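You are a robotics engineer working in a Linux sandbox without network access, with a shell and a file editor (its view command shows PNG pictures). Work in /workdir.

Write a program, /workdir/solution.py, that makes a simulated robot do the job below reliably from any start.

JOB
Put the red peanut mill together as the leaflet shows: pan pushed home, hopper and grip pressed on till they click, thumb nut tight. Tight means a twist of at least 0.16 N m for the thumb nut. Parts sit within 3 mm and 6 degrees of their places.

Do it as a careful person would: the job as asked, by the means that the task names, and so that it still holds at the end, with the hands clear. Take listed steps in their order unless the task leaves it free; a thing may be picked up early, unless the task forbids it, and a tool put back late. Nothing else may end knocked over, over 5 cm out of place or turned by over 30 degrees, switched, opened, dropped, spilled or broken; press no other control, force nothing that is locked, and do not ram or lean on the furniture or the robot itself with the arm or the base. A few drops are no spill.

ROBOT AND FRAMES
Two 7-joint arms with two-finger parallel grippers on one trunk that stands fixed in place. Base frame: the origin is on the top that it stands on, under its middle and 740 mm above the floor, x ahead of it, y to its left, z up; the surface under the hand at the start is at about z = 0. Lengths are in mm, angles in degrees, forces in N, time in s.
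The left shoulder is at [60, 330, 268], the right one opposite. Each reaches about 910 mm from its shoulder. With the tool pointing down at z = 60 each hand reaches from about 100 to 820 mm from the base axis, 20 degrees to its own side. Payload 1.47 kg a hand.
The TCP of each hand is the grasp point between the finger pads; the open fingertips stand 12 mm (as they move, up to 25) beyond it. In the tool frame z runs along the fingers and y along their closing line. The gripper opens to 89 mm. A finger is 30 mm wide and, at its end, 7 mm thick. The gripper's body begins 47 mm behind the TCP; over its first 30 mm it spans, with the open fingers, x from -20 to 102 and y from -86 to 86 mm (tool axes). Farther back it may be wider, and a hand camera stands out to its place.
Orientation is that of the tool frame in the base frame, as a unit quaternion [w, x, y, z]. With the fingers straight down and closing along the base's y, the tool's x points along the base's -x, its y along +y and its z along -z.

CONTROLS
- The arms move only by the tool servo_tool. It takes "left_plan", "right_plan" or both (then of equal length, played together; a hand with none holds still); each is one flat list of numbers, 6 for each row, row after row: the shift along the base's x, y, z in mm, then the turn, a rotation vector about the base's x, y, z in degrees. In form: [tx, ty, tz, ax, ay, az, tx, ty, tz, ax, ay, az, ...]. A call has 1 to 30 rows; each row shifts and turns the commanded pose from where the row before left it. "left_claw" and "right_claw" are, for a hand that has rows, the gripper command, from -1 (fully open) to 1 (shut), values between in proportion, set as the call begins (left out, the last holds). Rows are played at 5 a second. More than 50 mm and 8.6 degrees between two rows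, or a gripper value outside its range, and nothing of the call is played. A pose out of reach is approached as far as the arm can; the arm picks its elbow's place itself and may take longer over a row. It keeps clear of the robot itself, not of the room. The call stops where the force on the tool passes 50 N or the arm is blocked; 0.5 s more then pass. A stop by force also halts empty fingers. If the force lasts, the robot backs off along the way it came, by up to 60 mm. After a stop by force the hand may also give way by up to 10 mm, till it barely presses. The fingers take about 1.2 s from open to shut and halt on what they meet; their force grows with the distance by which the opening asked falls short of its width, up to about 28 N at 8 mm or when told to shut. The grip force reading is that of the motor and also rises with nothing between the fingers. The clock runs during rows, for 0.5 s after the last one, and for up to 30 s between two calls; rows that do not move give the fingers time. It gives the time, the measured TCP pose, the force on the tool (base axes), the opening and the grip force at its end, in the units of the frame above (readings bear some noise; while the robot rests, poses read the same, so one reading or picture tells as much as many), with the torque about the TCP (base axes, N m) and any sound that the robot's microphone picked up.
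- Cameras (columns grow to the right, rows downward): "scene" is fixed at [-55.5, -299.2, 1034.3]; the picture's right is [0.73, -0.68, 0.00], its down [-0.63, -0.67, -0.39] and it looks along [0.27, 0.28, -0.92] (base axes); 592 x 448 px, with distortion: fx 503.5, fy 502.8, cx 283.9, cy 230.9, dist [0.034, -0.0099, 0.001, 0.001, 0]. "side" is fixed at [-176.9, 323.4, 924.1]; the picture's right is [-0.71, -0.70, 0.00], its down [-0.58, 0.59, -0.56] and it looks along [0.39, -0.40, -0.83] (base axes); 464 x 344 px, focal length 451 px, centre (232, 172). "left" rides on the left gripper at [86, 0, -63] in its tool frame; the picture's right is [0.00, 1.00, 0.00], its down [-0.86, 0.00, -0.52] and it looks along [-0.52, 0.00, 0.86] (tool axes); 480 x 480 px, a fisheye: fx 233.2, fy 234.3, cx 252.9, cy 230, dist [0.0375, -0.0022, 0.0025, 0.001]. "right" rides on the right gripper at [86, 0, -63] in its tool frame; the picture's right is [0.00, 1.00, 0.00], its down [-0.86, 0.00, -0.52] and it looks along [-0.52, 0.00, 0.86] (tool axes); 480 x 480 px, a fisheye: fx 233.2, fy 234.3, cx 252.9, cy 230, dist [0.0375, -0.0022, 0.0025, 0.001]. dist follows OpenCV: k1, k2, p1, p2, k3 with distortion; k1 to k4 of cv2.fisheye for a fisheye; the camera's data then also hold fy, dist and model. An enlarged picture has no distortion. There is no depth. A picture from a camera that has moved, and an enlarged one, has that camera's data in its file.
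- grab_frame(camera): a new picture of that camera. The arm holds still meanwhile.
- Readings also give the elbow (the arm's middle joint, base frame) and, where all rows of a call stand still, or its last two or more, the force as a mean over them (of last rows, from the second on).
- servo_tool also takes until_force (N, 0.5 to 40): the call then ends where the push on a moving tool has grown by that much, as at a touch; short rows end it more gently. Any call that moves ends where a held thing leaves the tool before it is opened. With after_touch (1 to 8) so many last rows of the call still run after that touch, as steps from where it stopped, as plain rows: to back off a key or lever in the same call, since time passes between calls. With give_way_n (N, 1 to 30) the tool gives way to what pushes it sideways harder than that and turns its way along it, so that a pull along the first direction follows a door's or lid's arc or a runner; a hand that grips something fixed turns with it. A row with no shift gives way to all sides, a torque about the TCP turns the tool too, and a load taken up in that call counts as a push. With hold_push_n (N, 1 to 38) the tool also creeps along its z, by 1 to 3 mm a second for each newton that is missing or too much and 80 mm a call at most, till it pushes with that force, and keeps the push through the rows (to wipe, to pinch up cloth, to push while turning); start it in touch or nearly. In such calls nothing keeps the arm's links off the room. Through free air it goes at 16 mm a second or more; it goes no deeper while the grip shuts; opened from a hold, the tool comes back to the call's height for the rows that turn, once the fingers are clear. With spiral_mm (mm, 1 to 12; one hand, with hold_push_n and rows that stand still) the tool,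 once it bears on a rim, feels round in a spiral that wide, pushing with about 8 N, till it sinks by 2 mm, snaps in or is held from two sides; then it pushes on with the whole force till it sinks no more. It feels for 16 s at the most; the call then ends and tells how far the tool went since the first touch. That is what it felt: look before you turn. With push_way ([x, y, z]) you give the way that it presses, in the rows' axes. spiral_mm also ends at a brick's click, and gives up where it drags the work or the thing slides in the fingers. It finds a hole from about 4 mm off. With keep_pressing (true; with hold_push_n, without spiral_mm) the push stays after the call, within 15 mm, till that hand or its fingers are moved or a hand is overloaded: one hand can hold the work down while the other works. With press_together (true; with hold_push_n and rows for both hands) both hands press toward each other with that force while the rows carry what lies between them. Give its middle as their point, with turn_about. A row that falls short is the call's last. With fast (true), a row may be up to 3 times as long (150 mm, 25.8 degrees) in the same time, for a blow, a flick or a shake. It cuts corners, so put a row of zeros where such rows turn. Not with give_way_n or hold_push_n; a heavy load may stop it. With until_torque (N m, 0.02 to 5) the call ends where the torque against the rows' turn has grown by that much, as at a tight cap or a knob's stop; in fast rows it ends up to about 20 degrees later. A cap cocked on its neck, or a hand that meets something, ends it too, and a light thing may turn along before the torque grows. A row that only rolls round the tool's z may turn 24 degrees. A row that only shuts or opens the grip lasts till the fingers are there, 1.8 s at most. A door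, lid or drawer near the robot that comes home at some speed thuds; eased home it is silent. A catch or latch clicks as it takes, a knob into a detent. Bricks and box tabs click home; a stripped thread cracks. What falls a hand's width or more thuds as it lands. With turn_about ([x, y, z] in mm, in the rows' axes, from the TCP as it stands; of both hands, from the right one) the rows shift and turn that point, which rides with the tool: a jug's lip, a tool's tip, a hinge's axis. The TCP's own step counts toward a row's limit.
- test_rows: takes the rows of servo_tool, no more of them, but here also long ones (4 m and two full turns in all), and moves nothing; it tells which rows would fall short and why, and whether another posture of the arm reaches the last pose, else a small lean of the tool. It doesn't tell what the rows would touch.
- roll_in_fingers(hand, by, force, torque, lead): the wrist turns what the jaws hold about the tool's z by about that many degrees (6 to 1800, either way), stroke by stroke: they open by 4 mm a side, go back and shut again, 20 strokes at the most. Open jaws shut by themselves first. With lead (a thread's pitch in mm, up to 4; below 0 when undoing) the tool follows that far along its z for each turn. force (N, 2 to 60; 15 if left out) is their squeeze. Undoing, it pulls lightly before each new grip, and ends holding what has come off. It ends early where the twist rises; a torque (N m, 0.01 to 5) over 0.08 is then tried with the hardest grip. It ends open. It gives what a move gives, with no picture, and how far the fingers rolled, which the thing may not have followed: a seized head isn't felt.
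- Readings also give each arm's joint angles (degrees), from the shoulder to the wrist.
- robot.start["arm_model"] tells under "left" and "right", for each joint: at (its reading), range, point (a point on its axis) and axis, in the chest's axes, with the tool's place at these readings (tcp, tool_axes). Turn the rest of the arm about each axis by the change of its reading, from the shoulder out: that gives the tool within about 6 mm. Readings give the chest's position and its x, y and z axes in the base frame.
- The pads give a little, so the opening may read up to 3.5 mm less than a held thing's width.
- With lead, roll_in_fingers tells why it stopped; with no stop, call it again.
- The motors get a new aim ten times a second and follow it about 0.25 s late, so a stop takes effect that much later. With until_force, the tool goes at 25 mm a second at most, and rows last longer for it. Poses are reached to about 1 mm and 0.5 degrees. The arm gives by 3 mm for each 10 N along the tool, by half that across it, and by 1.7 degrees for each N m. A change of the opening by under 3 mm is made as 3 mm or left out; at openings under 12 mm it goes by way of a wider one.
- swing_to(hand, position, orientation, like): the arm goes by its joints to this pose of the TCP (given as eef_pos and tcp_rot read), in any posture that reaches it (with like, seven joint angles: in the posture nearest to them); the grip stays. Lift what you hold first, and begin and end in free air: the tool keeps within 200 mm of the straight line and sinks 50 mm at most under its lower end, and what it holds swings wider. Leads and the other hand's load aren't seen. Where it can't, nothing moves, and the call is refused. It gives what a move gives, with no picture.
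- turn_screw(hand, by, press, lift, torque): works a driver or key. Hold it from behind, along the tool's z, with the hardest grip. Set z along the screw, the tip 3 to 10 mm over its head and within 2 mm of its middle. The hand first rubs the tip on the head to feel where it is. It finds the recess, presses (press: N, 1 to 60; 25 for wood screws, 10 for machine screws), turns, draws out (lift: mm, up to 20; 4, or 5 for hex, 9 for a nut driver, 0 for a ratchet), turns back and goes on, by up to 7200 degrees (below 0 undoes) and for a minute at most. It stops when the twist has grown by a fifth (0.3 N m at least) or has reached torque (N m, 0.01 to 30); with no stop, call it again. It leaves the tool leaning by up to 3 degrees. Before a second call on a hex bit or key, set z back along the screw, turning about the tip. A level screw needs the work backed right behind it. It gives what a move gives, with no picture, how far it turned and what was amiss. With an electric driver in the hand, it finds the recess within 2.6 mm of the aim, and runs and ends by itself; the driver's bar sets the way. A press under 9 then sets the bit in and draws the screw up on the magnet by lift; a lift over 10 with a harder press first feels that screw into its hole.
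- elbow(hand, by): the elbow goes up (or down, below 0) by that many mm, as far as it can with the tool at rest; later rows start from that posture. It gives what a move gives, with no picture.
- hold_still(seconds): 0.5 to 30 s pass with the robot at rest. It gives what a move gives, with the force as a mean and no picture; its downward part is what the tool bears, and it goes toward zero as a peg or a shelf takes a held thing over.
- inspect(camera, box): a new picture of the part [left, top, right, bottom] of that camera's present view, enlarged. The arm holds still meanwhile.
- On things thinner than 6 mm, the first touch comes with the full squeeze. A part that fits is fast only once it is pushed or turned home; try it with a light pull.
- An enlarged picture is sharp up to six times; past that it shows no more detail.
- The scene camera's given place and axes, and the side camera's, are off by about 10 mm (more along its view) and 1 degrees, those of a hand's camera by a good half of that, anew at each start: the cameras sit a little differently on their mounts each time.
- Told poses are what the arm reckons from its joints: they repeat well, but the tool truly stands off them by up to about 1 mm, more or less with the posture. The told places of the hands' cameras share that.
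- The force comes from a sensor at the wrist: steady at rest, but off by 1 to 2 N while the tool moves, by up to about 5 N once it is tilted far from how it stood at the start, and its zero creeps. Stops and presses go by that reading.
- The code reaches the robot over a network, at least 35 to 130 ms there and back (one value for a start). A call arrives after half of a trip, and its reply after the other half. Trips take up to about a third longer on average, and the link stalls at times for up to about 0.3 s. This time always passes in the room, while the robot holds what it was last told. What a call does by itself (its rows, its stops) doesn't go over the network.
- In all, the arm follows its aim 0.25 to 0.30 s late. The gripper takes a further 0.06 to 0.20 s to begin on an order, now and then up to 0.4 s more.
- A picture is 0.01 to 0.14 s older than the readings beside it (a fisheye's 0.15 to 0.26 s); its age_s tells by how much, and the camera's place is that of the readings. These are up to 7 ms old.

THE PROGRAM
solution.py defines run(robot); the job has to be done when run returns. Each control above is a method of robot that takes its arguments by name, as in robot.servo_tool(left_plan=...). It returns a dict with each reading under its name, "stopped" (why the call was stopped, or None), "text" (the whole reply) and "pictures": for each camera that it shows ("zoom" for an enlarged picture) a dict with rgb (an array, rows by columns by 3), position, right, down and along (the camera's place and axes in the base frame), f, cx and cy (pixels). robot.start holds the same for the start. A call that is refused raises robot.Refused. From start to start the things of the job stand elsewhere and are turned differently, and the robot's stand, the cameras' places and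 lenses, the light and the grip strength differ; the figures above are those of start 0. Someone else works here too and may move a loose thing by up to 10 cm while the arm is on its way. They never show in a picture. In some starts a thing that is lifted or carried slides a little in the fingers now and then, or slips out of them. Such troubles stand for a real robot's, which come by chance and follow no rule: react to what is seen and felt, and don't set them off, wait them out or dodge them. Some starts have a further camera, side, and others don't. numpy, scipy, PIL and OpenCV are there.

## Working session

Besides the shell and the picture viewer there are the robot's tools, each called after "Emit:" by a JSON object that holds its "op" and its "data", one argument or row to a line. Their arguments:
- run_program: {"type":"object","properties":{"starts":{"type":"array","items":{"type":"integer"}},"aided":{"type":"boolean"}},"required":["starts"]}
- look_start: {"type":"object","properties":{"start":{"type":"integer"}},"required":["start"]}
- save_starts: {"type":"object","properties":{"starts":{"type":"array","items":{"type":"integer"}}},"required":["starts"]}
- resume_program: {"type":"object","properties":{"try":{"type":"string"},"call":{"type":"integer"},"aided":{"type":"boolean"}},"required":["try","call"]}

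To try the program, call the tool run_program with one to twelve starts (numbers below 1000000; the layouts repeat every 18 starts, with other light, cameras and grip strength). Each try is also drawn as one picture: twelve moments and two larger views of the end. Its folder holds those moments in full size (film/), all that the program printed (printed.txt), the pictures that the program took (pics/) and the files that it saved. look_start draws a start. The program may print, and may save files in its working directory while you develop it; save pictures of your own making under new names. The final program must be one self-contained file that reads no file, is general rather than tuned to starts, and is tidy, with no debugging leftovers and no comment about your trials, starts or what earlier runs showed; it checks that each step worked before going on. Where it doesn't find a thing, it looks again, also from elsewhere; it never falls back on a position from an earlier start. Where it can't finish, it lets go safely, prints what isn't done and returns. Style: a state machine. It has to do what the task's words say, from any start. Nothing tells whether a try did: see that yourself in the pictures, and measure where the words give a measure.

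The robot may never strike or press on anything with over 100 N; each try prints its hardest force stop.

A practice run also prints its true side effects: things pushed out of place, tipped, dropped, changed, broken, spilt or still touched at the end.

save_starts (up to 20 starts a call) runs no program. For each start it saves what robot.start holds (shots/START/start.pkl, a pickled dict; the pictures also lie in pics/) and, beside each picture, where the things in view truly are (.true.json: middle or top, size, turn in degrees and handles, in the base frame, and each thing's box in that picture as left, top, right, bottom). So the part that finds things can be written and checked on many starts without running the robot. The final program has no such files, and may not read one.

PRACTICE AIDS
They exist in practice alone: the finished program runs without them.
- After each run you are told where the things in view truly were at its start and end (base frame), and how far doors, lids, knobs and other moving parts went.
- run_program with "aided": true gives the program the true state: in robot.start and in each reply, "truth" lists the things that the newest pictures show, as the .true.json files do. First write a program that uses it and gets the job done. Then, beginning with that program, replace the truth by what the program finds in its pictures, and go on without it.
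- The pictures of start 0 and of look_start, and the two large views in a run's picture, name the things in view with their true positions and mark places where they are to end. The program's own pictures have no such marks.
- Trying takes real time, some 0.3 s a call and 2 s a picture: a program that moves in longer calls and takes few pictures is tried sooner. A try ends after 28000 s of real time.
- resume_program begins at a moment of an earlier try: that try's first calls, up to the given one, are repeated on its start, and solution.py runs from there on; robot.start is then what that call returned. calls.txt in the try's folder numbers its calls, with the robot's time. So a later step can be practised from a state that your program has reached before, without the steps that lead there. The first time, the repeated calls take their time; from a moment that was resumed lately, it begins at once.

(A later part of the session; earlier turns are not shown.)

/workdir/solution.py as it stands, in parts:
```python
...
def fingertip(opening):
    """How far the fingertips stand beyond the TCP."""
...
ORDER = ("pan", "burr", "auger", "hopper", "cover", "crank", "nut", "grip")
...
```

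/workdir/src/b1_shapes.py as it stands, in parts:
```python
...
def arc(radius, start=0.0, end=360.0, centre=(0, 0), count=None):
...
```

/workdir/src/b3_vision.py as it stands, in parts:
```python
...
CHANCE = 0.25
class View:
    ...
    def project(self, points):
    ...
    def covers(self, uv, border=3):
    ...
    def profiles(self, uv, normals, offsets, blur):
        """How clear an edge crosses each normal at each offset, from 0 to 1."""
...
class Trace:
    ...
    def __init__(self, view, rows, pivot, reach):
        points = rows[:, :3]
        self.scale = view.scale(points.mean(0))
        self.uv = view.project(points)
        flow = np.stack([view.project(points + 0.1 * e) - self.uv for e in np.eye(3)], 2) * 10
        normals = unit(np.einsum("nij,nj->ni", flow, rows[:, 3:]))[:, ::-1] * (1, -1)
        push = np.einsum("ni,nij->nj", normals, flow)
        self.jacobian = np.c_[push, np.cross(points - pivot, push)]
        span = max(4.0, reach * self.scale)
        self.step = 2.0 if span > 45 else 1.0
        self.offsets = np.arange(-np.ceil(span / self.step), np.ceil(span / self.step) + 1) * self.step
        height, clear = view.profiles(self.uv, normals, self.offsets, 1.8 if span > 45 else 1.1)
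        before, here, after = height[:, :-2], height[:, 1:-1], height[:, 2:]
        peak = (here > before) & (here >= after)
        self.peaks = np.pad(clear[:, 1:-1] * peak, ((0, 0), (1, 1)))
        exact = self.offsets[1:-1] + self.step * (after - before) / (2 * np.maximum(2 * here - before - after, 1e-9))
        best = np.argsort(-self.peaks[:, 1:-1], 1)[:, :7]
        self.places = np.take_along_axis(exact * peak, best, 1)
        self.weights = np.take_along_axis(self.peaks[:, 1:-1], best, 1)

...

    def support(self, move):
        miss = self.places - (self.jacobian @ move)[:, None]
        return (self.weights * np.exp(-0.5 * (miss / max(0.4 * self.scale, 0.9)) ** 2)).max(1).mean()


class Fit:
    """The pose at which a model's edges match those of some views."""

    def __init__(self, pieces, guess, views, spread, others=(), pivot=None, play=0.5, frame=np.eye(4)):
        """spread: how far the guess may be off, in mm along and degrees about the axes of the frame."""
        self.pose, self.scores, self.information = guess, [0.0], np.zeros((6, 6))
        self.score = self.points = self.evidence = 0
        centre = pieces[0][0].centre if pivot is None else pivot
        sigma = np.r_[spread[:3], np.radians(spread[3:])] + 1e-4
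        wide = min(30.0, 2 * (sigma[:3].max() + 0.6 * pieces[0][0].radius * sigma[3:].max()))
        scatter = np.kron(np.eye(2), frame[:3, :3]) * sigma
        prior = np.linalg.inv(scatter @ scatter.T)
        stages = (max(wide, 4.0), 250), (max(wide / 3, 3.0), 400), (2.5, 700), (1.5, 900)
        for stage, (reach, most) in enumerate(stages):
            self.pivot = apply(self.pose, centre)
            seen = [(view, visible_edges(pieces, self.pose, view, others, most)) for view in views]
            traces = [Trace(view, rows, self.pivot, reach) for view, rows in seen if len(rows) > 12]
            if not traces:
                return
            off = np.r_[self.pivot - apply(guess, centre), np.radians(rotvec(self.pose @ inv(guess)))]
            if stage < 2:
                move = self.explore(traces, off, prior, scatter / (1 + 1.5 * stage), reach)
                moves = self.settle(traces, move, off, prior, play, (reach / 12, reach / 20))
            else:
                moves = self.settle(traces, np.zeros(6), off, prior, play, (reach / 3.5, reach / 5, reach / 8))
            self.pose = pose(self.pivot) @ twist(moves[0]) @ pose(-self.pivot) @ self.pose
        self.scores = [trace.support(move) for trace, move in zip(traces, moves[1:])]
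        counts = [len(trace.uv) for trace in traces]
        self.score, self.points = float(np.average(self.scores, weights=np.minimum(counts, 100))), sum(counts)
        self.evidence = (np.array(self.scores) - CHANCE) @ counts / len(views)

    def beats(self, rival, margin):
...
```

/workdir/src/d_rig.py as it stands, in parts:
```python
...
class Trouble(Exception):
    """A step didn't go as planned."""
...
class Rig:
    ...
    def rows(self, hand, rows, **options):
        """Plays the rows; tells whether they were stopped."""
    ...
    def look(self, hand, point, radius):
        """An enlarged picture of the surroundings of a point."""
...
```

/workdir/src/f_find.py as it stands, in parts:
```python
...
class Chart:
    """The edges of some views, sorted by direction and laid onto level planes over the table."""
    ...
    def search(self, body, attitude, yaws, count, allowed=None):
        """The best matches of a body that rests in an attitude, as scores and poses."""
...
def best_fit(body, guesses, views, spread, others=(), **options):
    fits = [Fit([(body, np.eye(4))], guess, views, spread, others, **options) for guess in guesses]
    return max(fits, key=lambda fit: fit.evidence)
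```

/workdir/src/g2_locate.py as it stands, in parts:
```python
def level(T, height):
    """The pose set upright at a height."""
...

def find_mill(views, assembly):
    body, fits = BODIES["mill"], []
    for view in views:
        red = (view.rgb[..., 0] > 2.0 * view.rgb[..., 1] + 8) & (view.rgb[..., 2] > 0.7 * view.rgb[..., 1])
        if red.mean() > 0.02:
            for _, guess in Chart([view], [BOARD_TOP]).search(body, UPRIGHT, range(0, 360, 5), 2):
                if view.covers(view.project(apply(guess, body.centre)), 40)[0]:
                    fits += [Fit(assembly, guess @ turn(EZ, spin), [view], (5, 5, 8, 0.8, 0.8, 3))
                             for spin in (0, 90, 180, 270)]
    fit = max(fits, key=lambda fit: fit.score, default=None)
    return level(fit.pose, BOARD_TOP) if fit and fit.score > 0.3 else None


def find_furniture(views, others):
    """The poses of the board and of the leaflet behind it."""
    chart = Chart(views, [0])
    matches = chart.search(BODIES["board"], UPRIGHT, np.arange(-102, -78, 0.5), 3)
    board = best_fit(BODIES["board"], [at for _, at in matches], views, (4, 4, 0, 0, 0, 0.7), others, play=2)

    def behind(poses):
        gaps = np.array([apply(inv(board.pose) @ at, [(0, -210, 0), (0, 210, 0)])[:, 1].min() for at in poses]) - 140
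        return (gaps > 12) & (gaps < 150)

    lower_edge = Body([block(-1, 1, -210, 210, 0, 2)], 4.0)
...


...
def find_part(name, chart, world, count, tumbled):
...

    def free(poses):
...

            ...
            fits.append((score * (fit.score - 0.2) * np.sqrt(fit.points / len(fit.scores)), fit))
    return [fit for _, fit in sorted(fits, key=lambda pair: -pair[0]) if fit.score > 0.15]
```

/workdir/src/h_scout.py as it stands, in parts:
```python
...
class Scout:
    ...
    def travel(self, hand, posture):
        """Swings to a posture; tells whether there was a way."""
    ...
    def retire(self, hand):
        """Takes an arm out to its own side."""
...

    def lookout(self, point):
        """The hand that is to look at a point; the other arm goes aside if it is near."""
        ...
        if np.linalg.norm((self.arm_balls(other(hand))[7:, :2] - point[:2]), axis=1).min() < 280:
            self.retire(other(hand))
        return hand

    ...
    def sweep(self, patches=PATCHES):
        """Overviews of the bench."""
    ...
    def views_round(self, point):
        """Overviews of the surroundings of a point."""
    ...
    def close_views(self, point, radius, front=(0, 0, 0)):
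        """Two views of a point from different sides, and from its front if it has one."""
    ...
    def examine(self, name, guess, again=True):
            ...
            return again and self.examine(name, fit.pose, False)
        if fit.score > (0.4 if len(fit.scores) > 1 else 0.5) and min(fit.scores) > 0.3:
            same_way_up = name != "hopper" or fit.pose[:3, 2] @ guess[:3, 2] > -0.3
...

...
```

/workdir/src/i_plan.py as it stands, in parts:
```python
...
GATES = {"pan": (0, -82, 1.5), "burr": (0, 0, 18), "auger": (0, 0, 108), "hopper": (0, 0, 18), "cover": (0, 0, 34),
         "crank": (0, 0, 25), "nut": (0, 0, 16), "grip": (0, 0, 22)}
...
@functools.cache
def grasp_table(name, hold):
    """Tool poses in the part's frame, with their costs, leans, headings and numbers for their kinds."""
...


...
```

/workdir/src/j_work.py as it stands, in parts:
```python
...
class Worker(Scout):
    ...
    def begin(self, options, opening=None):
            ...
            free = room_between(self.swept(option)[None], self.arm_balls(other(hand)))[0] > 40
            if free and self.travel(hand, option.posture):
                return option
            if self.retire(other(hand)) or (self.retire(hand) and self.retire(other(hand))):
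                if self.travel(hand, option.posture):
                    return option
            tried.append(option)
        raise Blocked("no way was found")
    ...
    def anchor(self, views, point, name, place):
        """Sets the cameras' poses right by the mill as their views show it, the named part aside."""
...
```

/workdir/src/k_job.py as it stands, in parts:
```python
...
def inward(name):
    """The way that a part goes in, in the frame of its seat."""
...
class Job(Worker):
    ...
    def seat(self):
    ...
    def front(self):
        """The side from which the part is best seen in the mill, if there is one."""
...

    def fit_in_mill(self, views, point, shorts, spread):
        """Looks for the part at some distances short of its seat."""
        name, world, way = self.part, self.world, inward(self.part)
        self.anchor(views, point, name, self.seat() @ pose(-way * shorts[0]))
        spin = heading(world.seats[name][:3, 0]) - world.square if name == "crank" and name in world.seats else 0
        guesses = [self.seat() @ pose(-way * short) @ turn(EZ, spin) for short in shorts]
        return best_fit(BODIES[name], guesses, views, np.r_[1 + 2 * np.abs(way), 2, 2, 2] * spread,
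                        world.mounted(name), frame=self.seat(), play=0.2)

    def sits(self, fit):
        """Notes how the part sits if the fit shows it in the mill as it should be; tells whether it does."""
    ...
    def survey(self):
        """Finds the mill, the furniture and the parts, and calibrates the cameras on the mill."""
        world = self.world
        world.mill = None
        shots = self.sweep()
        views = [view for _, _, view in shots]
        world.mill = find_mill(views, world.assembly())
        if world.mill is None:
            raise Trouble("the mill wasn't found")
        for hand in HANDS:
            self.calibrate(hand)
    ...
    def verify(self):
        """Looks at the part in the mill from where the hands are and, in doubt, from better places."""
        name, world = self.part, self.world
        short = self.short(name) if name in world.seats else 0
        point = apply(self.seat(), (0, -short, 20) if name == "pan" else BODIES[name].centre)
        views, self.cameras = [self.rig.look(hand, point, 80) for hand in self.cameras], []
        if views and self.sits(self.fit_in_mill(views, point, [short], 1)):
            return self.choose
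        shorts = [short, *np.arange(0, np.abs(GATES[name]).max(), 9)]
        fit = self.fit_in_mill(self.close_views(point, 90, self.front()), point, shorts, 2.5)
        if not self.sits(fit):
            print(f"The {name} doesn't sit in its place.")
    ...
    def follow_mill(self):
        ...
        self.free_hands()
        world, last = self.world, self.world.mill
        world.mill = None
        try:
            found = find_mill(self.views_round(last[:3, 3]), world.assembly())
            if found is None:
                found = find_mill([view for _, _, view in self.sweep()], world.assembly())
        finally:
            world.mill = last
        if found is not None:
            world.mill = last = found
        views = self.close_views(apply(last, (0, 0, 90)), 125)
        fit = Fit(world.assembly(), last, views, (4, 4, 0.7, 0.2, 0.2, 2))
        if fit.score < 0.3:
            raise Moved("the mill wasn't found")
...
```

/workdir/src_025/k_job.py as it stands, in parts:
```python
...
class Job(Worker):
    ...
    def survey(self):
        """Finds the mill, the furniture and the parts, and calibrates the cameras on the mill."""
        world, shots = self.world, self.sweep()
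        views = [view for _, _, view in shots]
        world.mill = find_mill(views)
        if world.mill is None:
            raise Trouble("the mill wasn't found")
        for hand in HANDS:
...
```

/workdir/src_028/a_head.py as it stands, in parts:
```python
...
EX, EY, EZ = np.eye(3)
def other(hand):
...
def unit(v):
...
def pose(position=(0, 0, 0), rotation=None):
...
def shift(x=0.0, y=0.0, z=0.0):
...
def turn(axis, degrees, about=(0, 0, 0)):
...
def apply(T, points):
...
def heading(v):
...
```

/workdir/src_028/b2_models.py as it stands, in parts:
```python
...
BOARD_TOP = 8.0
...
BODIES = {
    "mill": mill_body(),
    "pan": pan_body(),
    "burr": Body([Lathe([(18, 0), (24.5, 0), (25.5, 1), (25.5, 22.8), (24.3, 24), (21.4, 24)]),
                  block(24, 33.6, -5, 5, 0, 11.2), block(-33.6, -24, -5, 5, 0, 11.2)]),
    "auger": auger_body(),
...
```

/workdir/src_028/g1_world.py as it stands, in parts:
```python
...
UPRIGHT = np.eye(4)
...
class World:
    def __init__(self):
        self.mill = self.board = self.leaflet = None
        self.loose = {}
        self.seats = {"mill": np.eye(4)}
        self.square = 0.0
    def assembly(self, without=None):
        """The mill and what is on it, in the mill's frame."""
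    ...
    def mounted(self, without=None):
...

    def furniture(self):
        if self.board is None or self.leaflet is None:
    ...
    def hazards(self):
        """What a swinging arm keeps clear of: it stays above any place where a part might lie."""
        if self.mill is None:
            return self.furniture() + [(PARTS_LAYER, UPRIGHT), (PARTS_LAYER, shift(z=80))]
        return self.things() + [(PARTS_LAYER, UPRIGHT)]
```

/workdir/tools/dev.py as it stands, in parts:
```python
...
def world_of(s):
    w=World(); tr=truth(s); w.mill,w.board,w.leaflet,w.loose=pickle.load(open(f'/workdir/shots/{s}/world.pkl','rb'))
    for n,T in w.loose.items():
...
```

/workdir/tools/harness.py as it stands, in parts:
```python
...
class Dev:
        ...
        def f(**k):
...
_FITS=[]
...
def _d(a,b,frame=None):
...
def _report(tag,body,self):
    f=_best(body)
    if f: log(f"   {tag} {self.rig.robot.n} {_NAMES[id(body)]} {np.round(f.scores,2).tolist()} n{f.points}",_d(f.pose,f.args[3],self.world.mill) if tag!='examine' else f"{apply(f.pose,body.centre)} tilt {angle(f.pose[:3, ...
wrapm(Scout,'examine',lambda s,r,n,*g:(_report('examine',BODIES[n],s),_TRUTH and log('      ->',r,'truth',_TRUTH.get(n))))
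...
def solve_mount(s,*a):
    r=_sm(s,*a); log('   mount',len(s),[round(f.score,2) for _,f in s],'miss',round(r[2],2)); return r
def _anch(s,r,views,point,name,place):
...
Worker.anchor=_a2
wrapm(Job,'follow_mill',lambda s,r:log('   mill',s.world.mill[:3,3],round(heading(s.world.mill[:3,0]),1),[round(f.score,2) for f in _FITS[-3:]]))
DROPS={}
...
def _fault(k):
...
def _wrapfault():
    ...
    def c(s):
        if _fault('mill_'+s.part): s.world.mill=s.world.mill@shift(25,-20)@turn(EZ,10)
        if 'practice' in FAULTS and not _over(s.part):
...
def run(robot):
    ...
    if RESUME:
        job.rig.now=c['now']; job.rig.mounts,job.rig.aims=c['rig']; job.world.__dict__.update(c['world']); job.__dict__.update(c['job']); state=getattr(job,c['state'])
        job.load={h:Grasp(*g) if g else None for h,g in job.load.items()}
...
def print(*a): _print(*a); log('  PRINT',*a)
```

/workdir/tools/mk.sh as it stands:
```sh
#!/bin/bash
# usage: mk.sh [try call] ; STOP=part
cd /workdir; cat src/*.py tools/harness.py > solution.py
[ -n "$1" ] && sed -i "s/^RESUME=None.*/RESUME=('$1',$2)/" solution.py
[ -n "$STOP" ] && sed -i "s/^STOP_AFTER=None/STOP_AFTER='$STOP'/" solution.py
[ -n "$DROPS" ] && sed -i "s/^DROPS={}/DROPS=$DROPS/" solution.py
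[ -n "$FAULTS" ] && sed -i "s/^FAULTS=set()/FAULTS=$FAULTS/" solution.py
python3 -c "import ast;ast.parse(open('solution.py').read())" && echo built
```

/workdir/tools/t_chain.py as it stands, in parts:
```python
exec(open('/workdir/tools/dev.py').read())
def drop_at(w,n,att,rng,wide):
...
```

```bash
cd /workdir; cp -r src src_033; python3 - <<'E'
import re
def sub(f,a,b,n=1):
    s=open(f).read(); assert s.count(a)>=1,(f,a); assert n!=1 or s.count(a)==1,(f,a,s.count(a)); open(f,'w').write(s.replace(a,b))
v='src/b3_vision.py'
sub(v,'''        normals = unit(np.einsum("nij,nj->ni", flow, rows[:, 3:]))[:, ::-1] * (1, -1)
        push = np.einsum("ni,nij->nj", normals, flow)''','''        self.normals = unit(np.einsum("nij,nj->ni", flow, rows[:, 3:]))[:, ::-1] * (1, -1)
        push = np.einsum("ni,nij->nj", self.normals, flow)''')
sub(v,"view.profiles(self.uv, normals, self.offsets","view.profiles(self.uv, self.normals, self.offsets")
sub(v,'''    def support(self, move):
        miss = self.places - (self.jacobian @ move)[:, None]
        return (self.weights * np.exp(-0.5 * (miss / max(0.4 * self.scale, 0.9)) ** 2)).max(1).mean()
''','''    def support(self, move):
        """How well the picture bears out all the edges, and those of the direction that it bears out least."""
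        miss = self.places - (self.jacobian @ move)[:, None]
        borne = (self.weights * np.exp(-0.5 * (miss / max(0.4 * self.scale, 0.9)) ** 2)).max(1)
        shares = (self.normals @ arc(1, 0, 157.5, count=8).T) ** 4 + 1e-9
        return borne.mean(), np.min(borne @ shares / shares.sum(0))
''')
sub(v,"self.score = self.points = self.evidence = 0","self.score = self.weakest = self.points = self.evidence = 0")
sub(v,'''        self.scores = [trace.support(move) for trace, move in zip(traces, moves[1:])]
        counts = [len(trace.uv) for trace in traces]
        self.score, self.points = float(np.average(self.scores, weights=np.minimum(counts, 100))), sum(counts)
        self.evidence = (np.array(self.scores) - CHANCE) @ counts / len(views)
''','''        supports = np.array([trace.support(move) for trace, move in zip(traces, moves[1:])])
        counts = [len(trace.uv) for trace in traces]
        self.scores, self.points = supports[:, 0], sum(counts)
        self.score, self.weakest = np.average(supports, 0, np.minimum(counts, 100))
        self.evidence = (self.scores - CHANCE) @ counts / len(views)
''')
sub('src/g2_locate.py',"if fit.score > 0.15]","if fit.score > 0.15 and fit.weakest > 0.06]")
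h='src/h_scout.py'
sub(h,"and min(fit.scores) > 0.3:","and min(fit.scores) > 0.3 and fit.weakest > 0.2:")
sub(h,'''    def lookout(self, point):''','''    def make_room(self, hand):
        """Takes the other arm aside, if need be after this one has got out of its way."""
        return self.retire(other(hand)) or (self.retire(hand) and self.retire(other(hand)))

    def lookout(self, point):''')
sub(h,'''< 280:
            self.retire(other(hand))''','''< 280:
            self.make_room(hand)''')
sub('src/j_work.py','''            if free and self.travel(hand, option.posture):
                return option
            if self.retire(other(hand)) or (self.retire(hand) and self.retire(other(hand))):
                if self.travel(hand, option.posture):
                    return option
''','''            if free and self.travel(hand, option.posture) or self.make_room(hand) and self.travel(hand, option.posture):
                return option
''')
k='src/k_job.py'
sub(k,'''    def fit_in_mill(self, views, point, shorts, spread):
        """Looks for the part at some distances short of its seat."""
        name, world, way = self.part, self.world, inward(self.part)
        self.anchor(views, point, name, self.seat() @ pose(-way * shorts[0]))
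        spin = heading(world.seats[name][:3, 0]) - world.square if name == "crank" and name in world.seats else 0
        guesses = [self.seat() @ pose(-way * short) @ turn(EZ, spin) for short in shorts]
        return best_fit(BODIES[name], guesses, views, np.r_[1 + 2 * np.abs(way), 2, 2, 2] * spread,
                        world.mounted(name), frame=self.seat(), play=0.2)
''','''    def fit_in_mill(self, views, point, places, spread):
        """Looks for the part near some poses in the mill's frame, the likeliest first."""
        name, world = self.part, self.world
        self.anchor(views, point, name, world.mill @ places[0])
        spread = np.r_[1 + 2 * np.abs(inward(name)), 2, 2, 2] * spread
        return best_fit(BODIES[name], world.mill @ np.array(places), views, spread, world.mounted(name),
                        frame=self.seat(), play=0.2)
''')
sub(k,'''        name, world = self.part, self.world
        short = self.short(name) if name in world.seats else 0
        point = apply(self.seat(), (0, -short, 20) if name == "pan" else BODIES[name].centre)
        views, self.cameras = [self.rig.look(hand, point, 80) for hand in self.cameras], []
        if views and self.sits(self.fit_in_mill(views, point, [short], 1)):
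            return self.choose
        shorts = [short, *np.arange(0, np.abs(GATES[name]).max(), 9)]
        fit = self.fit_in_mill(self.close_views(point, 90, self.front()), point, shorts, 2.5)
''','''        name, world, seat = self.part, self.world, self.world.seat(self.part)
        places = [world.seats.get(name, seat)]
        point = apply(world.mill @ places[0], (0, 0, 20) if name == "pan" else BODIES[name].centre)
        views, self.cameras = [self.rig.look(hand, point, 80) for hand in self.cameras], []
        if views and self.sits(self.fit_in_mill(views, point, places, 1)):
            return self.choose
        places += [seat @ pose(-inward(name) * short) for short in np.arange(0, np.abs(GATES[name]).max(), 9)]
        places += [seat @ turn(EZ, spin) for spin in range(10, 360, 10) if name == "crank"]
        fit = self.fit_in_mill(self.close_views(point, 110, self.front()), point, places, 2.5)
''')
sub(k,'''        world, last = self.world, self.world.mill
        world.mill = None
        try:
            found = find_mill(self.views_round(last[:3, 3]), world.assembly())
            if found is None:
                found = find_mill([view for _, _, view in self.sweep()], world.assembly())
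        finally:
            world.mill = last
        if found is not None:
            world.mill = last = found
        views = self.close_views(apply(last, (0, 0, 90)), 125)
        fit = Fit(world.assembly(), last, views, (4, 4, 0.7, 0.2, 0.2, 2))
''','''        world = self.world
        world.mill_in_doubt = True
        if not world.spot_mill(self.views_round(world.mill[:3, 3])):
            world.spot_mill([view for _, _, view in self.sweep()])
        world.mill_in_doubt = False
        views = self.close_views(apply(world.mill, (0, 0, 90)), 125)
        fit = Fit(world.assembly(), world.mill, views, (4, 4, 0.7, 0.2, 0.2, 2))
''')
sub(k,'''        world = self.world
        world.mill = None
        shots = self.sweep()
        views = [view for _, _, view in shots]
        world.mill = find_mill(views, world.assembly())
        if world.mill is None:
            raise Trouble("the mill wasn't found")
''','''        world, shots = self.world, self.sweep()
        views = [view for _, _, view in shots]
        if not world.spot_mill(views):
            raise Trouble("the mill wasn't found")
''')
g='src/g1_world.py'
sub(g,'''        self.mill = self.board = self.leaflet = None
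''','''        self.mill = self.board = self.leaflet = None
        self.mill_in_doubt = True
''')
sub(g,'''        if self.mill is None:
            return self.furniture()''','''        if self.mill_in_doubt:
            return self.furniture()''')
sub(g,'''    def furniture(self):''','''    def spot_mill(self, views):
        """Notes where the mill stands if one of some overviews shows it; tells whether one does."""
        body, fits = BODIES["mill"], []
        for view in filter(shows_red, views):
            for _, guess in Chart([view], [BOARD_TOP]).search(body, UPRIGHT, range(0, 360, 5), 2):
                if view.covers(view.project(apply(guess, body.centre)), 40)[0]:
                    fits += [Fit(self.assembly(), guess @ turn(EZ, spin), [view], (5, 5, 8, 0.8, 0.8, 3))
                             for spin in (0, 90, 180, 270)]
        fit = max(fits, key=lambda fit: fit.score, default=None)
        if fit is None or fit.score < 0.3:
            return False
        self.mill, self.mill_in_doubt = level(fit.pose, BOARD_TOP), False
        return True

    def furniture(self):''')
s=open('src/g2_locate.py').read(); a=s.index('def find_mill'); b=s.index('def find_furniture')
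s=s[:a]+'''def shows_red(view):
    red, green, blue = view.rgb.transpose(2, 0, 1)
    return np.mean((red > 2.0 * green + 8) & (blue > 0.7 * green)) > 0.02


'''+s[b:]
open('src/g2_locate.py','w').write(s)
sub('tools/harness.py',"job.rig.now=c['now'];","job.world.mill_in_doubt=False; job.rig.now=c['now'];")
sub('tools/dev.py',"job.rig.now=c['now'];","job.world.mill_in_doubt=False; job.rig.now=c['now'];")
sub('tools/dev.py',"w=World();","w=World(); w.mill_in_doubt=False;")
sub('tools/harness.py',"{np.round(f.scores,2).tolist()} n{f.points}\",_d(f.pose,f.args[3]","{np.round(f.scores,2).tolist()} w{f.weakest:.2f} n{f.points}\",_d(f.pose,f.args[3]")
E
grep -n "def arc" -A6 src/*.py; grep -n "find_mill" src/*.py tools/*.py; FAULTS="{'crank','nut','mill_grip'}" tools/mk.sh 033_start16 417
```

```text
src/b1_shapes.py:7:def arc(radius, start=0.0, end=360.0, centre=(0, 0), count=None):
src/b1_shapes.py-8-    count = count or max(4, int(abs(end - start) / 10) + 1)
src/b1_shapes.py-9-    a = np.radians(np.linspace(start, end, count, endpoint=abs(end - start) < 360))
src/b1_shapes.py-10-    return np.c_[np.cos(a), np.sin(a)] * radius + centre
src/b1_shapes.py-11-
src/b1_shapes.py-12-
src/b1_shapes.py-13-def rectangle(x0, x1, y0, y1):
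tools/harness0.py:23:    world.mill=find_mill(views)
built
```

Emit:
{"op": "resume_program", "data": {
  "try": "033_start16",
  "call": 417
}}

```text
start 16: the program ran to its end; ended at 1139 s after 238 calls; force stops 0; side effects: none; picture: runs/034_start16/film.png
truly, at the start (base frame, mm): peanut mill middle [313.0, 29.0, 90.0], turned -175.0 degrees; catch pan middle [283.0, 168.0, 26.0], turned -92.0 degrees; ring burr middle [196.0, -105.0, 20.0], turned -77.0 degrees; auger middle [126.0, -224.0, 15.0], turned 106.0 degrees; hopper cover middle [138.0, 197.0, 9.0], turned -114.0 degrees; crank middle [422.0, -160.0, 25.0], turned -145.0 degrees; hopper middle [322.0, 266.0, 36.0], turned -98.0 degrees; thumb nut middle [438.0, 327.0, 16.0], turned -141.0 degrees; crank grip middle [403.0, -316.0, 14.0], turned -129.0 degrees; mill leaflet middle [610.0, 25.0, 133.0], turned -90.0 degrees; mill board middle [335.0, 31.0, 12.0], turned -92.0 degrees
truly, at the end (base frame, mm): peanut mill middle [314.0, 29.0, 90.0], turned -175.0 degrees; catch pan middle [314.0, 26.0, 36.0], turned -175.0 degrees; ring burr middle [315.0, 9.0, 82.0], turned -175.0 degrees; auger middle [315.0, 9.0, 116.0], turned 5.0 degrees; hopper cover middle [315.0, 9.0, 140.0], turned -64.0 degrees; crank middle [279.0, 6.0, 163.0], turned -176.0 degrees; hopper middle [315.0, 9.0, 110.0], turned -138.0 degrees; thumb nut middle [315.0, 9.0, 169.0], turned 24.0 degrees; crank grip middle [240.0, 3.0, 177.0], turned 140.0 degrees
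grip, carry: the mill isn't where it was
The mill is assembled.
```

```bash
cd /workdir; cut -c1-240 runs/034_start16/log.txt
```

```text
417 crank insert (sim 0, real 522)
   measure 421 crank [0.55, 0.57] w0.47 n259 [-0.1 -0.3 -0.2] [-1.1 -0.3 -0.3] [0.42/784 [-0.7 -0.8  1.6]] [0.50/484 [-0.2 -0.4  1. ]]
   > 431 r ['stopped in row 1 (right hand): touch'] p [317.0, 21.0, 187.7] F [-0.5, -0.2, 0.6] w 28.8
   ease 431 -23.7:1.0 -22.0:0.4 -19.9:0.5 -17.5:0.5 -16.4:0.4 -14.1:0.6 -11.8:0.7 -10.4:0.4 -9.2:0.6
   measure 435 crank [0.53, 0.57] w0.46 n252 [ 0.5 -0.2  0.3] [-0.3 -0.3  0.5] [0.47/749 [-0.3  0.4  1.5]] [0.53/537 [0.1 0.1 0.5]]
   ease 442 -11.7:1.0 -10.4:0.6 -5.8:0.5 -4.5:0.3 -2.0:0.2 -0.6:0.2/F2,1
   ease 450 0.0:5.6 0.1:4.4/F-1,2 0.0:4.2/F-1,1 0.0:3.3 -0.1:2.4 0.0:1.5/F-1,1 0.4:0.7/F-2,1 0.4:0.2/F-1,1
  ## FAULT crank
   ease 454 0.0:2.7/F0,2 -0.3:1.6/F-0,2 -0.3:1.0 -0.2:0.4
456 crank verify (sim 685, real 564)
   verify 459 crank [0.2, 0.22] w0.17 n649 [-0.1 -0.7  0.5] [-2.8  2.1  1.1] [0.47/733 [-0.1 -0.1  1.5]] [0.50/418 [0.3 0.2 0.7]]
   verify 466 crank [0.51, 0.54] w0.45 n692 [-0.3 -0.5  0.3] [ -2.    3.3 -14.7] [0.46/728 [-0.2 -1.3  1.6]]
466 crank straighten (sim 697, real 579)
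   begin right cost 1.5 w29 yaw 15 lean 0 at [-0.  -0.  26.5] q [61, -13, -7, 126, -4, 63, 21]
   confirm 473 crank [0.59] w0.55 n345 [ 1.2  0.3 -0.2] [-0.5 -1.  -0. ] 
   confirm 476 crank [0.55] w0.48 n323 [-0.4 -0.2  0.3] [-0.1  0.2 -0.1] 
   > 478 r  p [314.2, 7.8, 177.8] F [-0.4, 0.2, 0.4] w 28.8
   ease 482 0.0:0.6 0.0:0.5 0.0:0.5 -0.2:0.4
484 crank verify (sim 731, real 607)
   verify 486 crank [0.54] w0.47 n334 [ 0.1 -0.3 -0.7] [-1.7  3.3 -0.2] [0.51/570 [-0.2  0.2  2.1]]
486 nut pick (sim 732, real 609)
   begin left cost 1.3 w27 yaw 180 lean 0 at [ 0.  -0.  27.1] q [14, -12, -13, 141, -3, 52, 3]
   confirm 490 nut [0.72] w0.71 n173 [ 0.4 -0.1  0.2] [-0.8  0.  -0.1] 
   confirm 493 nut [0.76] w0.74 n169 [-0.5  0.2  0.1] [ 0.1  0.3 -0. ] 
   > 495 l  p [439.7, 326.2, 36.7] F [0.5, 0.4, 0.6] w 26.3
497 nut carry (sim 755, real 634)
   begin left cost 0.1 to [  0.   0. 163.] tilt 0 q [59, -11, -7, 130, -2, 61, -2]
   crank [0.5, 0.44] n654 [ 0.  -0.9 -0.4] [-2.5  3.7  0.1]
   measure 504 nut [0.65, 0.46] w0.49 n306 [ 0.4  0.1 -2. ] [ 0.4 -0.3 -0. ] [0.47/1015 [ 0.2 -0.5  2.3]] [0.46/1053 [-0.1 -0.6  1.6]]
504 nut insert (sim 764, real 650)
   crank [0.47, 0.52] n596 [-0.1 -1.1 -0.1] [-2.   3.9  0.4]
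   measure 508 nut [0.59, 0.53] w0.51 n305 [ 0.1 -0.1  0. ] [ 0.1 -0.2 -0. ] [0.49/913 [-0.3  0.1  2. ]] [0.53/761 [-0.4 -0.3  1.8]]
   ease 513 -5.4:0.2 -4.4:0.3 -2.0:0.1 0.2:0.4
  ## FAULT nut
   > 514 roll_in_fingers ['fingers rolled: 500.0', 'strokes: 4']
516 nut verify (sim 806, real 711)
   crank [0.57, 0.45] n599 [-0.3 -0.7  0.3] [-1.5  4.2  0.1]
   verify 519 nut [0.68, 0.59] w0.61 n363 [ 0.1 -0.3 -4.3] [-0.   0.1  0. ] [0.46/878 [0.  1.1 1.1]] [0.50/825 [-0.   0.3  1.3]]
519 nut tighten (sim 807, real 714)
   begin left cost 1.0 w27 yaw -60 lean 0 at [-0.   0.  27.1] q [59, -13, -7, 125, -2, 68, -2]
   confirm 523 nut [0.71] w0.63 n169 [0.2 0.3 1.3] [-0.2 -0.4  0. ] 
   confirm 526 nut [0.75] w0.71 n168 [-0.4  0.6  1.2] [-0.2  0.  -0. ] 
   > 528 l  p [315.9, 7.6, 195.9] F [3.1, -0.4, 0.4] w 26.9
   > 529 roll_in_fingers ['fingers rolled: 1050.0', 'strokes: 7']
   > 530 roll_in_fingers ['fingers rolled: 747.0', 'strokes: 7', 'stopped: the twist at the wrist rose to the torque asked for']
532 nut verify (sim 957, real 864)
   verify 534 nut [0.62] w0.58 n169 [ 0.1 -0.2 -0.5] [-0.7 -0.2  0. ] [0.48/995 [ 0.9 -0.5  2.5]]
534 grip pick (sim 958, real 866)
   begin right cost 3.0 w29 yaw 180 lean -45 at [-19.1   0.   36.2] q [-3, 5, -13, 124, 25, 83, 24]
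   confirm 537 grip [0.55] w0.43 n201 [-0.2  0.3 -0. ] [-0.  -0.   0.3] 
   confirm 540 grip [0.5] w0.47 n176 [ 0.6 -0.4  0.1] [-0.3 -0.2 -0. ] 
   > 542 r  p [412.1, -328.5, 33.9] F [0.5, 0.1, 0.4] w 28.8
544 grip carry (sim 980, real 883)
  ## FAULT mill_grip
   POSTURE OFF 547 [ 25.   2. -11. 119.  27.  91. -59.] [12.4, 2.2, 1.7, 118.7, 26.0, 90.4, -58.4]
   begin right cost 0.9 to [ 75.3  -0.3 148.7] tilt 5 q [52, 3, -8, 117, 29, 91, -145]
  PRINT grip, carry: the mill isn't where it was
!! TROUBLE
554 grip follow_mill (sim 998, real 902)
   mill [315.2   8.4   8. ] -175.7 [np.float64(0.17), np.float64(0.18), np.float64(0.51)]
595 grip recover (sim 1054, real 970)
595 grip carry (sim 1054, real 970)
   POSTURE OFF 600 [  48.    2.   -9.  118.   32.   89. -140.] [30.6, 2.5, 8.8, 118.4, 31.3, 88.9, -139.6]
   begin right cost 0.9 to [ 75.3  -0.2 150.7] tilt 3 q [48, 2, -9, 118, 32, 89, -140]
   crank [0.53, 0.41] n316 [-0.4 -0.5  0.6] [-0.4  3.1  0.1]
   measure 606 grip [0.41, 0.44] w0.38 n363 [-0.7 -0.5  0.5] [-1.6 -1.9  0. ] [0.49/429 [0.9 0.2 0.4]] [0.46/1024 [ 0.7 -0.3 -0.4]]
606 grip insert (sim 1076, real 991)
   crank [0.67, 0.54] n247 [-0.6 -0.5  0.7] [-0.6  3.5 -0. ]
   measure 610 grip [0.44, 0.44] w0.39 n357 [0.3 0.1 0. ] [ 0.4 -0.5 -0. ] [0.54/351 [ 0.5 -0.1  0.6]] [0.49/923 [-0.1 -0.5  0. ]]
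   ease 623 -21.4:0.6 -20.0:0.8 -18.2:1.0 -15.7:0.5 -14.4:0.2/F1,1 -12.2:0.2 -10.0:0.2 -7.7:0.3 -6.4:0.4 -4.2:0.2 -2.3:0.3 -1.3:0.4/F4,2
625 grip verify (sim 1096, real 1013)
   crank [0.65, 0.6] n238 [-0.8 -0.5  0.7] [-0.5  3.7 -0. ]
   verify 628 grip [0.42, 0.41] w0.40 n363 [0.2 0.3 1.1] [ 1.3 -1.2 -0.1] [0.53/598 [ 0.4 -0.3  1. ]] [0.50/989 [-0.3 -0.5  0.1]]
628 grip press (sim 1097, real 1016)
   > 629 l  p [180.5, 27.5, 418.2] F [0.1, 0.2, -0.4] w 0.0
   begin left cost 0.1 (0, 0) q [69, -21, -4, 128, -5, 72, -3]
   > 642 l ['heard: snap'] p [236.9, 0.4, 218.0] F [-4.5, 0.1, 14.3] w 0.0
   ease 642 -1.3:0.2 -0.6:0.1 0.3:0.3/F3,0 0.5:0.8/F6,1 1.3:1.5/F9,3 1.9:1.5/F12,3 3.0:1.4/F14,4
644 grip verify (sim 1121, real 1039)
   verify 646 grip [0.43] w0.38 n202 [0.2 0.3 1.2] [ 0.8 -0.4 -0. ] [0.53/1004 [-0.6  0.4  1.2]]
646 None review (sim 1122, real 1041)
646 pan verify (sim 1122, real 1041)
   verify 653 pan [0.42, 0.52] w0.43 n395 [-1.2 -0.7  0.5] [ 0.3  2.1 -0.2] [0.56/753 [-0.4 -0.1  0.5]] [0.52/971 [-0.6  0.1  1.2]]
653 None review (sim 1133, real 1051)
  PRINT The mill is assembled.
truth {}
end 655 sim 1139.4 real 1054 {'burr': 1, 'grip': 1} mill [315.4   8.6   8. ] -175.2
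```

```bash
cd /workdir; cat src/a_head.py src/b1_shapes.py; cat src/*.py | awk 'length>120{print FILENAME": "length": "$0}'; python3 - <<'E'
import ast,glob,re,collections
s=''.join(open(f).read() for f in sorted(glob.glob('/workdir/src/*.py')))
t=ast.parse(s)
defs=set()
for n in ast.walk(t):
    if isinstance(n,(ast.FunctionDef,ast.ClassDef)): defs.add(n.name)
    if isinstance(n,ast.Name) and isinstance(n.ctx,ast.Store): defs.add(n.id)
    if isinstance(n,ast.Attribute) and isinstance(n.ctx,ast.Store): defs.add(n.attr)
    if isinstance(n,ast.alias): defs.add(n.asname or n.name)
use=collections.Counter()
for n in ast.walk(t):
    if isinstance(n,ast.Name) and isinstance(n.ctx,ast.Load): use[n.id]+=1
    if isinstance(n,ast.Attribute) and isinstance(n.ctx,ast.Load): use[n.attr]+=1
print([d for d in defs if not use[d]])
for f in ast.walk(t):
    if isinstance(f,ast.FunctionDef):
        st={n.id for n in ast.walk(f) if isinstance(n,ast.Name) and isinstance(n.ctx,ast.Store)}|{a.arg for a in f.args.args}
        ld={n.id for n in ast.walk(f) if isinstance(n,ast.Name) and isinstance(n.ctx,ast.Load)}
        u=st-ld-{'_','self'}
        if u: print(f.name,u)
E
```

```text
"""Assembles the peanut mill as its leaflet shows.

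Lengths are in mm, angles in degrees, poses are 4 x 4 matrices in the robot's base frame.
"""
import contextlib
import functools
import itertools
from collections import Counter, namedtuple

import cv2
import numpy as np
from scipy.linalg import block_diag
from scipy.ndimage import map_coordinates
from scipy.optimize import least_squares
from scipy.spatial.transform import Rotation

HANDS = ("left", "right")
EX, EY, EZ = np.eye(3)


def other(hand):
    return HANDS[hand == "left"]


def side(hand):
    return 1 if hand == "left" else -1


# ---------------------------------------------------------------- poses

def unit(v):
    v = np.asarray(v, float)
    return v / (np.linalg.norm(v, axis=-1, keepdims=True) + 1e-12)


def pose(position=(0, 0, 0), rotation=None):
    T = np.eye(4)
    T[:3, 3] = position
    if rotation is not None:
        T[:3, :3] = rotation
    return T


def shift(x=0.0, y=0.0, z=0.0):
    return pose((x, y, z))


def turn(axis, degrees, about=(0, 0, 0)):
    R = Rotation.from_rotvec(unit(axis) * degrees, degrees=True).as_matrix()
    return pose(np.asarray(about, float) - R @ about, R)


def inv(T):
    return pose(-T[:3, :3].T @ T[:3, 3], T[:3, :3].T)


def apply(T, points):
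    return np.asarray(points, float) @ T[:3, :3].T + T[:3, 3]


def rotvec(R):
    return Rotation.from_matrix(R[..., :3, :3]).as_rotvec(degrees=True)


def twist(x):
    """The pose of a shift and a rotation vector in radians."""
    return pose(x[:3], Rotation.from_rotvec(x[3:6]).as_matrix())


def angle(a, b):
    return float(np.degrees(np.arccos(np.clip(unit(a) @ unit(b), -1, 1))))


def heading(v):
    return float(np.degrees(np.arctan2(v[1], v[0])))


def wrap(degrees, period=360):
    return (degrees + period / 2) % period - period / 2


def gap(A, B):
    """The distance and the angle between two poses."""
    return (float(np.linalg.norm(A[:3, 3] - B[:3, 3])),
            float(np.linalg.norm(rotvec(A[:3, :3] @ B[:3, :3].T))))


def aligning(a, b, about=(0, 0, 0)):
    """The shortest turn that takes direction a to direction b."""
    axis = np.cross(a, b)
    if np.linalg.norm(axis) < 1e-9:
        axis = np.cross(a, (0.6, 0.48, 0.64))
    return turn(axis, angle(a, b), about)


def blend(A, B, s):
    R = Rotation.from_rotvec(s * rotvec(B[:3, :3] @ A[:3, :3].T), degrees=True).as_matrix()
    return pose(A[:3, 3] + s * (B[:3, 3] - A[:3, 3]), R @ A[:3, :3])


def tool_down(position, yaw=0.0, lean=0.0):
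    """Fingers down; the camera looks toward yaw, and the tips lean that way."""
    return pose(position) @ turn(EZ, yaw) @ turn(EY, 180 - lean)


# ---------------------------------------------------------------- solid shapes

SMOOTH = np.cos(np.radians(21))


def arc(radius, start=0.0, end=360.0, centre=(0, 0), count=None):
    count = count or max(4, int(abs(end - start) / 10) + 1)
    a = np.radians(np.linspace(start, end, count, endpoint=abs(end - start) < 360))
    return np.c_[np.cos(a), np.sin(a)] * radius + centre


def rectangle(x0, x1, y0, y1):
    return np.array([(x0, y0), (x1, y0), (x1, y1), (x0, y1)], float)


def along_loop(loop, spacing):
    """Evenly spaced points of a closed polygon, and its direction there."""
    steps = np.roll(loop, -1, 0) - loop
    ends = np.cumsum(np.linalg.norm(steps, axis=1))
    count = max(4, int(ends[-1] / spacing))
    s = (np.arange(count) + 0.5) * ends[-1] / count
    i = np.searchsorted(ends, s)
    return loop[i] + steps[i] - unit(steps[i]) * (ends[i] - s)[:, None], unit(steps[i])


def corners(loop):
    steps = unit(np.roll(loop, -1, 0) - loop)
    return loop[np.sum(steps * np.roll(steps, 1, 0), 1) < SMOOTH]


class Outline:
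    """The signed distance to a flat figure: one polygon less the others."""

    def __init__(self, loops):
        self.loops = [np.asarray(loop, float) for loop in loops]
        self.low, self.high = self.loops[0].min(0) - 12, self.loops[0].max(0) + 12
        self.cell = max(0.2, (self.high - self.low).max() / 700)
        mask = np.zeros(np.ceil((self.high - self.low) / self.cell).astype(int)[::-1] + 1, np.uint8)
        for i, loop in enumerate(self.loops):
            cv2.fillPoly(mask, [np.round((loop - self.low) / self.cell * 16).astype(np.int32)], int(i == 0), shift=4)
        outside, inside = (cv2.distanceTransform(m, cv2.DIST_L2, 0) for m in (1 - mask, mask))
        self.field = (outside - inside + mask) * self.cell

    def distance(self, uv):
        near = np.clip(uv, self.low, self.high)
        value = map_coordinates(self.field, ((near - self.low) / self.cell).T[::-1], order=1, mode="nearest")
        beyond = np.maximum(np.abs(uv - (self.low + self.high) / 2) - (self.high - self.low) / 2 + 12, 0)
        return np.where(np.any(near != uv, 1), np.maximum(value, np.hypot(*beyond.T)), value)


class Prism:
    def __init__(self, loops, bottom, top, edges=True):
        self.outline, self.bottom, self.top, self.edges = Outline(loops), bottom, top, edges
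        self.box = np.r_[self.outline.low + 12, bottom], np.r_[self.outline.high - 12, top]

    def distance(self, p):
        a, b = self.outline.distance(p[:, :2]), np.maximum(self.bottom - p[:, 2], p[:, 2] - self.top)
        return np.where((a > 0) & (b > 0), np.hypot(a, b), np.maximum(a, b))

    def creases(self, spacing):
        """Rows of a point and the edge's direction."""
        heights = along_loop(np.array([(0, self.bottom), (0, self.top)], float), spacing)[0][:, 1]
        for loop in self.outline.loops:
            points, ways = along_loop(loop, spacing)
            yield from ([*p, z, *w, 0] for z in (self.bottom, self.top) for p, w in zip(points, ways))
            yield from ([*c, z, 0, 0, 1] for c in corners(loop) for z in heights[:len(heights) // 2])

    def contours(self, eye, spacing):
        return np.zeros((0, 6))


class Lathe:
    """A counter-clockwise profile of (radius, height), spun about an upright axis."""

    def __init__(self, profile, centre=(0, 0), edges=True):
        self.profile, self.centre, self.edges = np.array(profile, float), np.array(centre, float), edges
        self.outline = Outline([np.where(self.profile == (0, np.nan), -3, self.profile)])
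        radius, top = self.profile.max(0)
        self.box = np.r_[self.centre - radius, self.profile[:, 1].min()], np.r_[self.centre + radius, top]

    def distance(self, p):
        return self.outline.distance(np.c_[np.hypot(*(p[:, :2] - self.centre).T), p[:, 2]])

    def creases(self, spacing):
        for radius, z in corners(self.profile):
            if radius:
                ring = arc(1, count=max(12, int(2 * np.pi * radius / spacing)))
                yield from ([*(self.centre + radius * c), z, -c[1], c[0], 0] for c in ring)

    def contours(self, eye, spacing):
        """Where the surface turns away from the eye."""
        points, ways = along_loop(self.profile, spacing)
        keep = (points[:, 0] > 0) & (ways[:, 1] > 0.05)
        (r, z), (nz, nr) = points[keep].T, (ways[keep] * (-1, 1)).T
        side = eye[:2] - self.centre
        cos = (nr * r - nz * (eye[2] - z)) / (nr * np.hypot(*side) + 1e-9)
        r, z, nr, nz, cos = (np.tile(v[np.abs(cos) < 1], 2) for v in (r, z, nr, nz, cos))
        a = np.arctan2(side[1], side[0]) + np.arccos(cos) * np.repeat((1, -1), len(cos) // 2)
        out = np.c_[np.cos(a), np.sin(a)]
        p = np.c_[self.centre + out * r[:, None], z]
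        rows = [np.c_[p, unit(np.cross(np.c_[out * nr[:, None], nz], p - eye))]]
        steps = unit(np.roll(self.profile, -1, 0) - self.profile)
        for (r, z), below, above in zip(self.profile, np.roll(steps, 1, 0), steps):
            if r and SMOOTH <= below @ above:
                out = arc(1, count=int(2 * np.pi * r / spacing))
                p = np.c_[self.centre + out * r, np.full(len(out), z)]
                facing = [np.sum(np.c_[out * w[1], np.full(len(out), -w[0])] * (eye - p), 1) for w in (below, above)]
                rows.append(np.c_[p, -out[:, 1], out[:, 0], 0 * p[:, 2]][facing[0] * facing[1] < 0])
        return np.vstack(rows)


def block(x0, x1, y0, y1, z0, z1, edges=True):
    return Prism([rectangle(x0, x1, y0, y1)], z0, z1, edges)


class Body:
    """A union of shapes, with the edges that it shows to a camera."""

    def __init__(self, shapes, spacing=1.5):
        self.shapes, self.spacing = shapes, spacing
        self.low = np.min([s.box[0] for s in shapes], 0)
        self.high = np.max([s.box[1] for s in shapes], 0)
        self.centre, self.radius = (self.low + self.high) / 2, np.linalg.norm(self.high - self.low) / 2
        rows = np.array([row for s in shapes if s.edges for row in s.creases(spacing)], float).reshape(-1, 6)
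        a = unit(np.cross(rows[:, 3:], (0.36, 0.48, 0.8)))
        ring = arc(max(0.9, spacing / 4), 3, 363, count=32)
        around = rows[:, None, :3] + ring[:, :1] * a[:, None] + ring[:, 1:] * np.cross(rows[:, 3:], a)[:, None]
        filled = (self.distance(around.reshape(-1, 3), 2) < 0.08).reshape(-1, 32).sum(1)
        self.creases = rows[(np.abs(filled - 17) > 2) & (filled < 29)]

    def distance(self, p, limit=60.0):
        """The signed distance of points, cut off at the limit."""
        d = np.full(len(p), float(limit))
        close = np.flatnonzero(np.all((p > self.low - limit) & (p < self.high + limit), 1))
        for shape in self.shapes if len(close) else ():
            near = close[np.all((p[close] > shape.box[0] - limit) & (p[close] < shape.box[1] + limit), 1)]
            if len(near):
                d[near] = np.minimum(d[near], shape.distance(p[near]))
        return d

    def lowest(self, at):
        return apply(at, self.creases[:, :3])[:, 2].min()

    def hides(self, points, eye, depth=0.35):
        """Whether the body lies between each point and the eye."""
        ways = unit(eye - points)
        middle = np.sum((self.centre - points) * ways, 1)
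        half = np.sqrt(np.maximum(0, self.radius ** 2 + middle ** 2 - np.sum((self.centre - points) ** 2, 1)))
        first = np.maximum(middle - half, 0.6)
        last = np.minimum(middle + half, np.linalg.norm(eye - points, axis=1) - 12)
        hit = np.flatnonzero((half > 0) & (last > first))
        s = first[hit, None] + (last - first)[hit, None] * np.linspace(0, 1, 48) ** 1.5
        samples = points[hit, None] + s[..., None] * ways[hit, None]
        hidden = np.zeros(len(points), bool)
        hidden[hit] = (self.distance(samples.reshape(-1, 3), 1) < -depth).reshape(-1, 48).any(1)
        return hidden

    def edges(self, eye):
        """Rows of a point and a direction, whether they are hidden or not."""
        return np.vstack([self.creases] + [s.contours(eye, self.spacing) for s in self.shapes if s.edges])
-: 121:             table += [(pose(hold.middle) @ turn(EZ, yaw) @ tool @ shift(z=-fingertip(hold.width)), cost, lean, yaw, kind)
['aligning', '_']
grasp_table {'name'}
contours {'eye', 'spacing'}
```

```bash
cd /workdir; python3 - <<'E'
def sub(f,a,b,n=1):
    s=open(f).read(); assert s.count(a)>=1,(f,a); assert n!=1 or s.count(a)==1,(f,a,s.count(a)); open(f,'w').write(s.replace(a,b))
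s=open('src/a_head.py').read(); a=s.index('def aligning'); b=s.index('def blend'); open('src/a_head.py','w').write(s[:a]+s[b:])
p='src/i_plan.py'
sub(p,'grasp_table(name, hold)','grasp_table(hold)',0)
sub(p,'''            table += [(pose(hold.middle) @ turn(EZ, yaw) @ tool @ shift(z=-fingertip(hold.width)), cost, lean, yaw, kind)
                      for yaw in hold.headings]''','''            tool = tool @ shift(z=-fingertip(hold.width))
            table += [(pose(hold.middle) @ turn(EZ, yaw) @ tool, cost, lean, yaw, kind) for yaw in hold.headings]''')
sub('src/f_find.py','''    return max(fits, key=lambda fit: fit.evidence)''','''    if not fits:
        raise Trouble("nothing in the pictures looks like what is sought")
    return max(fits, key=lambda fit: fit.evidence)''')
sub('tools/harness.py',"        if _fault('mill_'+s.part):","        if s.part==ORDER[int(sum(s.rig.robot.start['left_eef_pos'])*10)%8] and _fault('mill_any') or _fault('mill_'+s.part):")
sub('tools/harness.py',"[round(f.score,2) for f in _FITS[-3:]]","[round(float(f.score),2) for f in _FITS[-3:]]")
sub('tools/harness.py',"[round(f.score,2) for _,f in s]","[round(float(f.score),2) for _,f in s]")
E
grep -n "aligning\|grasp_table" tools/*.py | head; FAULTS="{'mill_any'}" tools/mk.sh; grep -n "^FAULTS\|^DROPS\|^RESUME" solution.py
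```

```text
tools/t_chain.py:22:        c=apply(T,BODIES[n].centre); T=aligning(T[:3,2],EZ if tilt<RIGHTING[n]+3 else -EZ if tilt>150 else unit(T[:3,2]*(1,1,0)),c)@T; T[2,3]+=8-BODIES[n].lowest(T)
built
2286:RESUME=None   # (try, call)
2386:DROPS={}
2430:FAULTS={'mill_any'}
```

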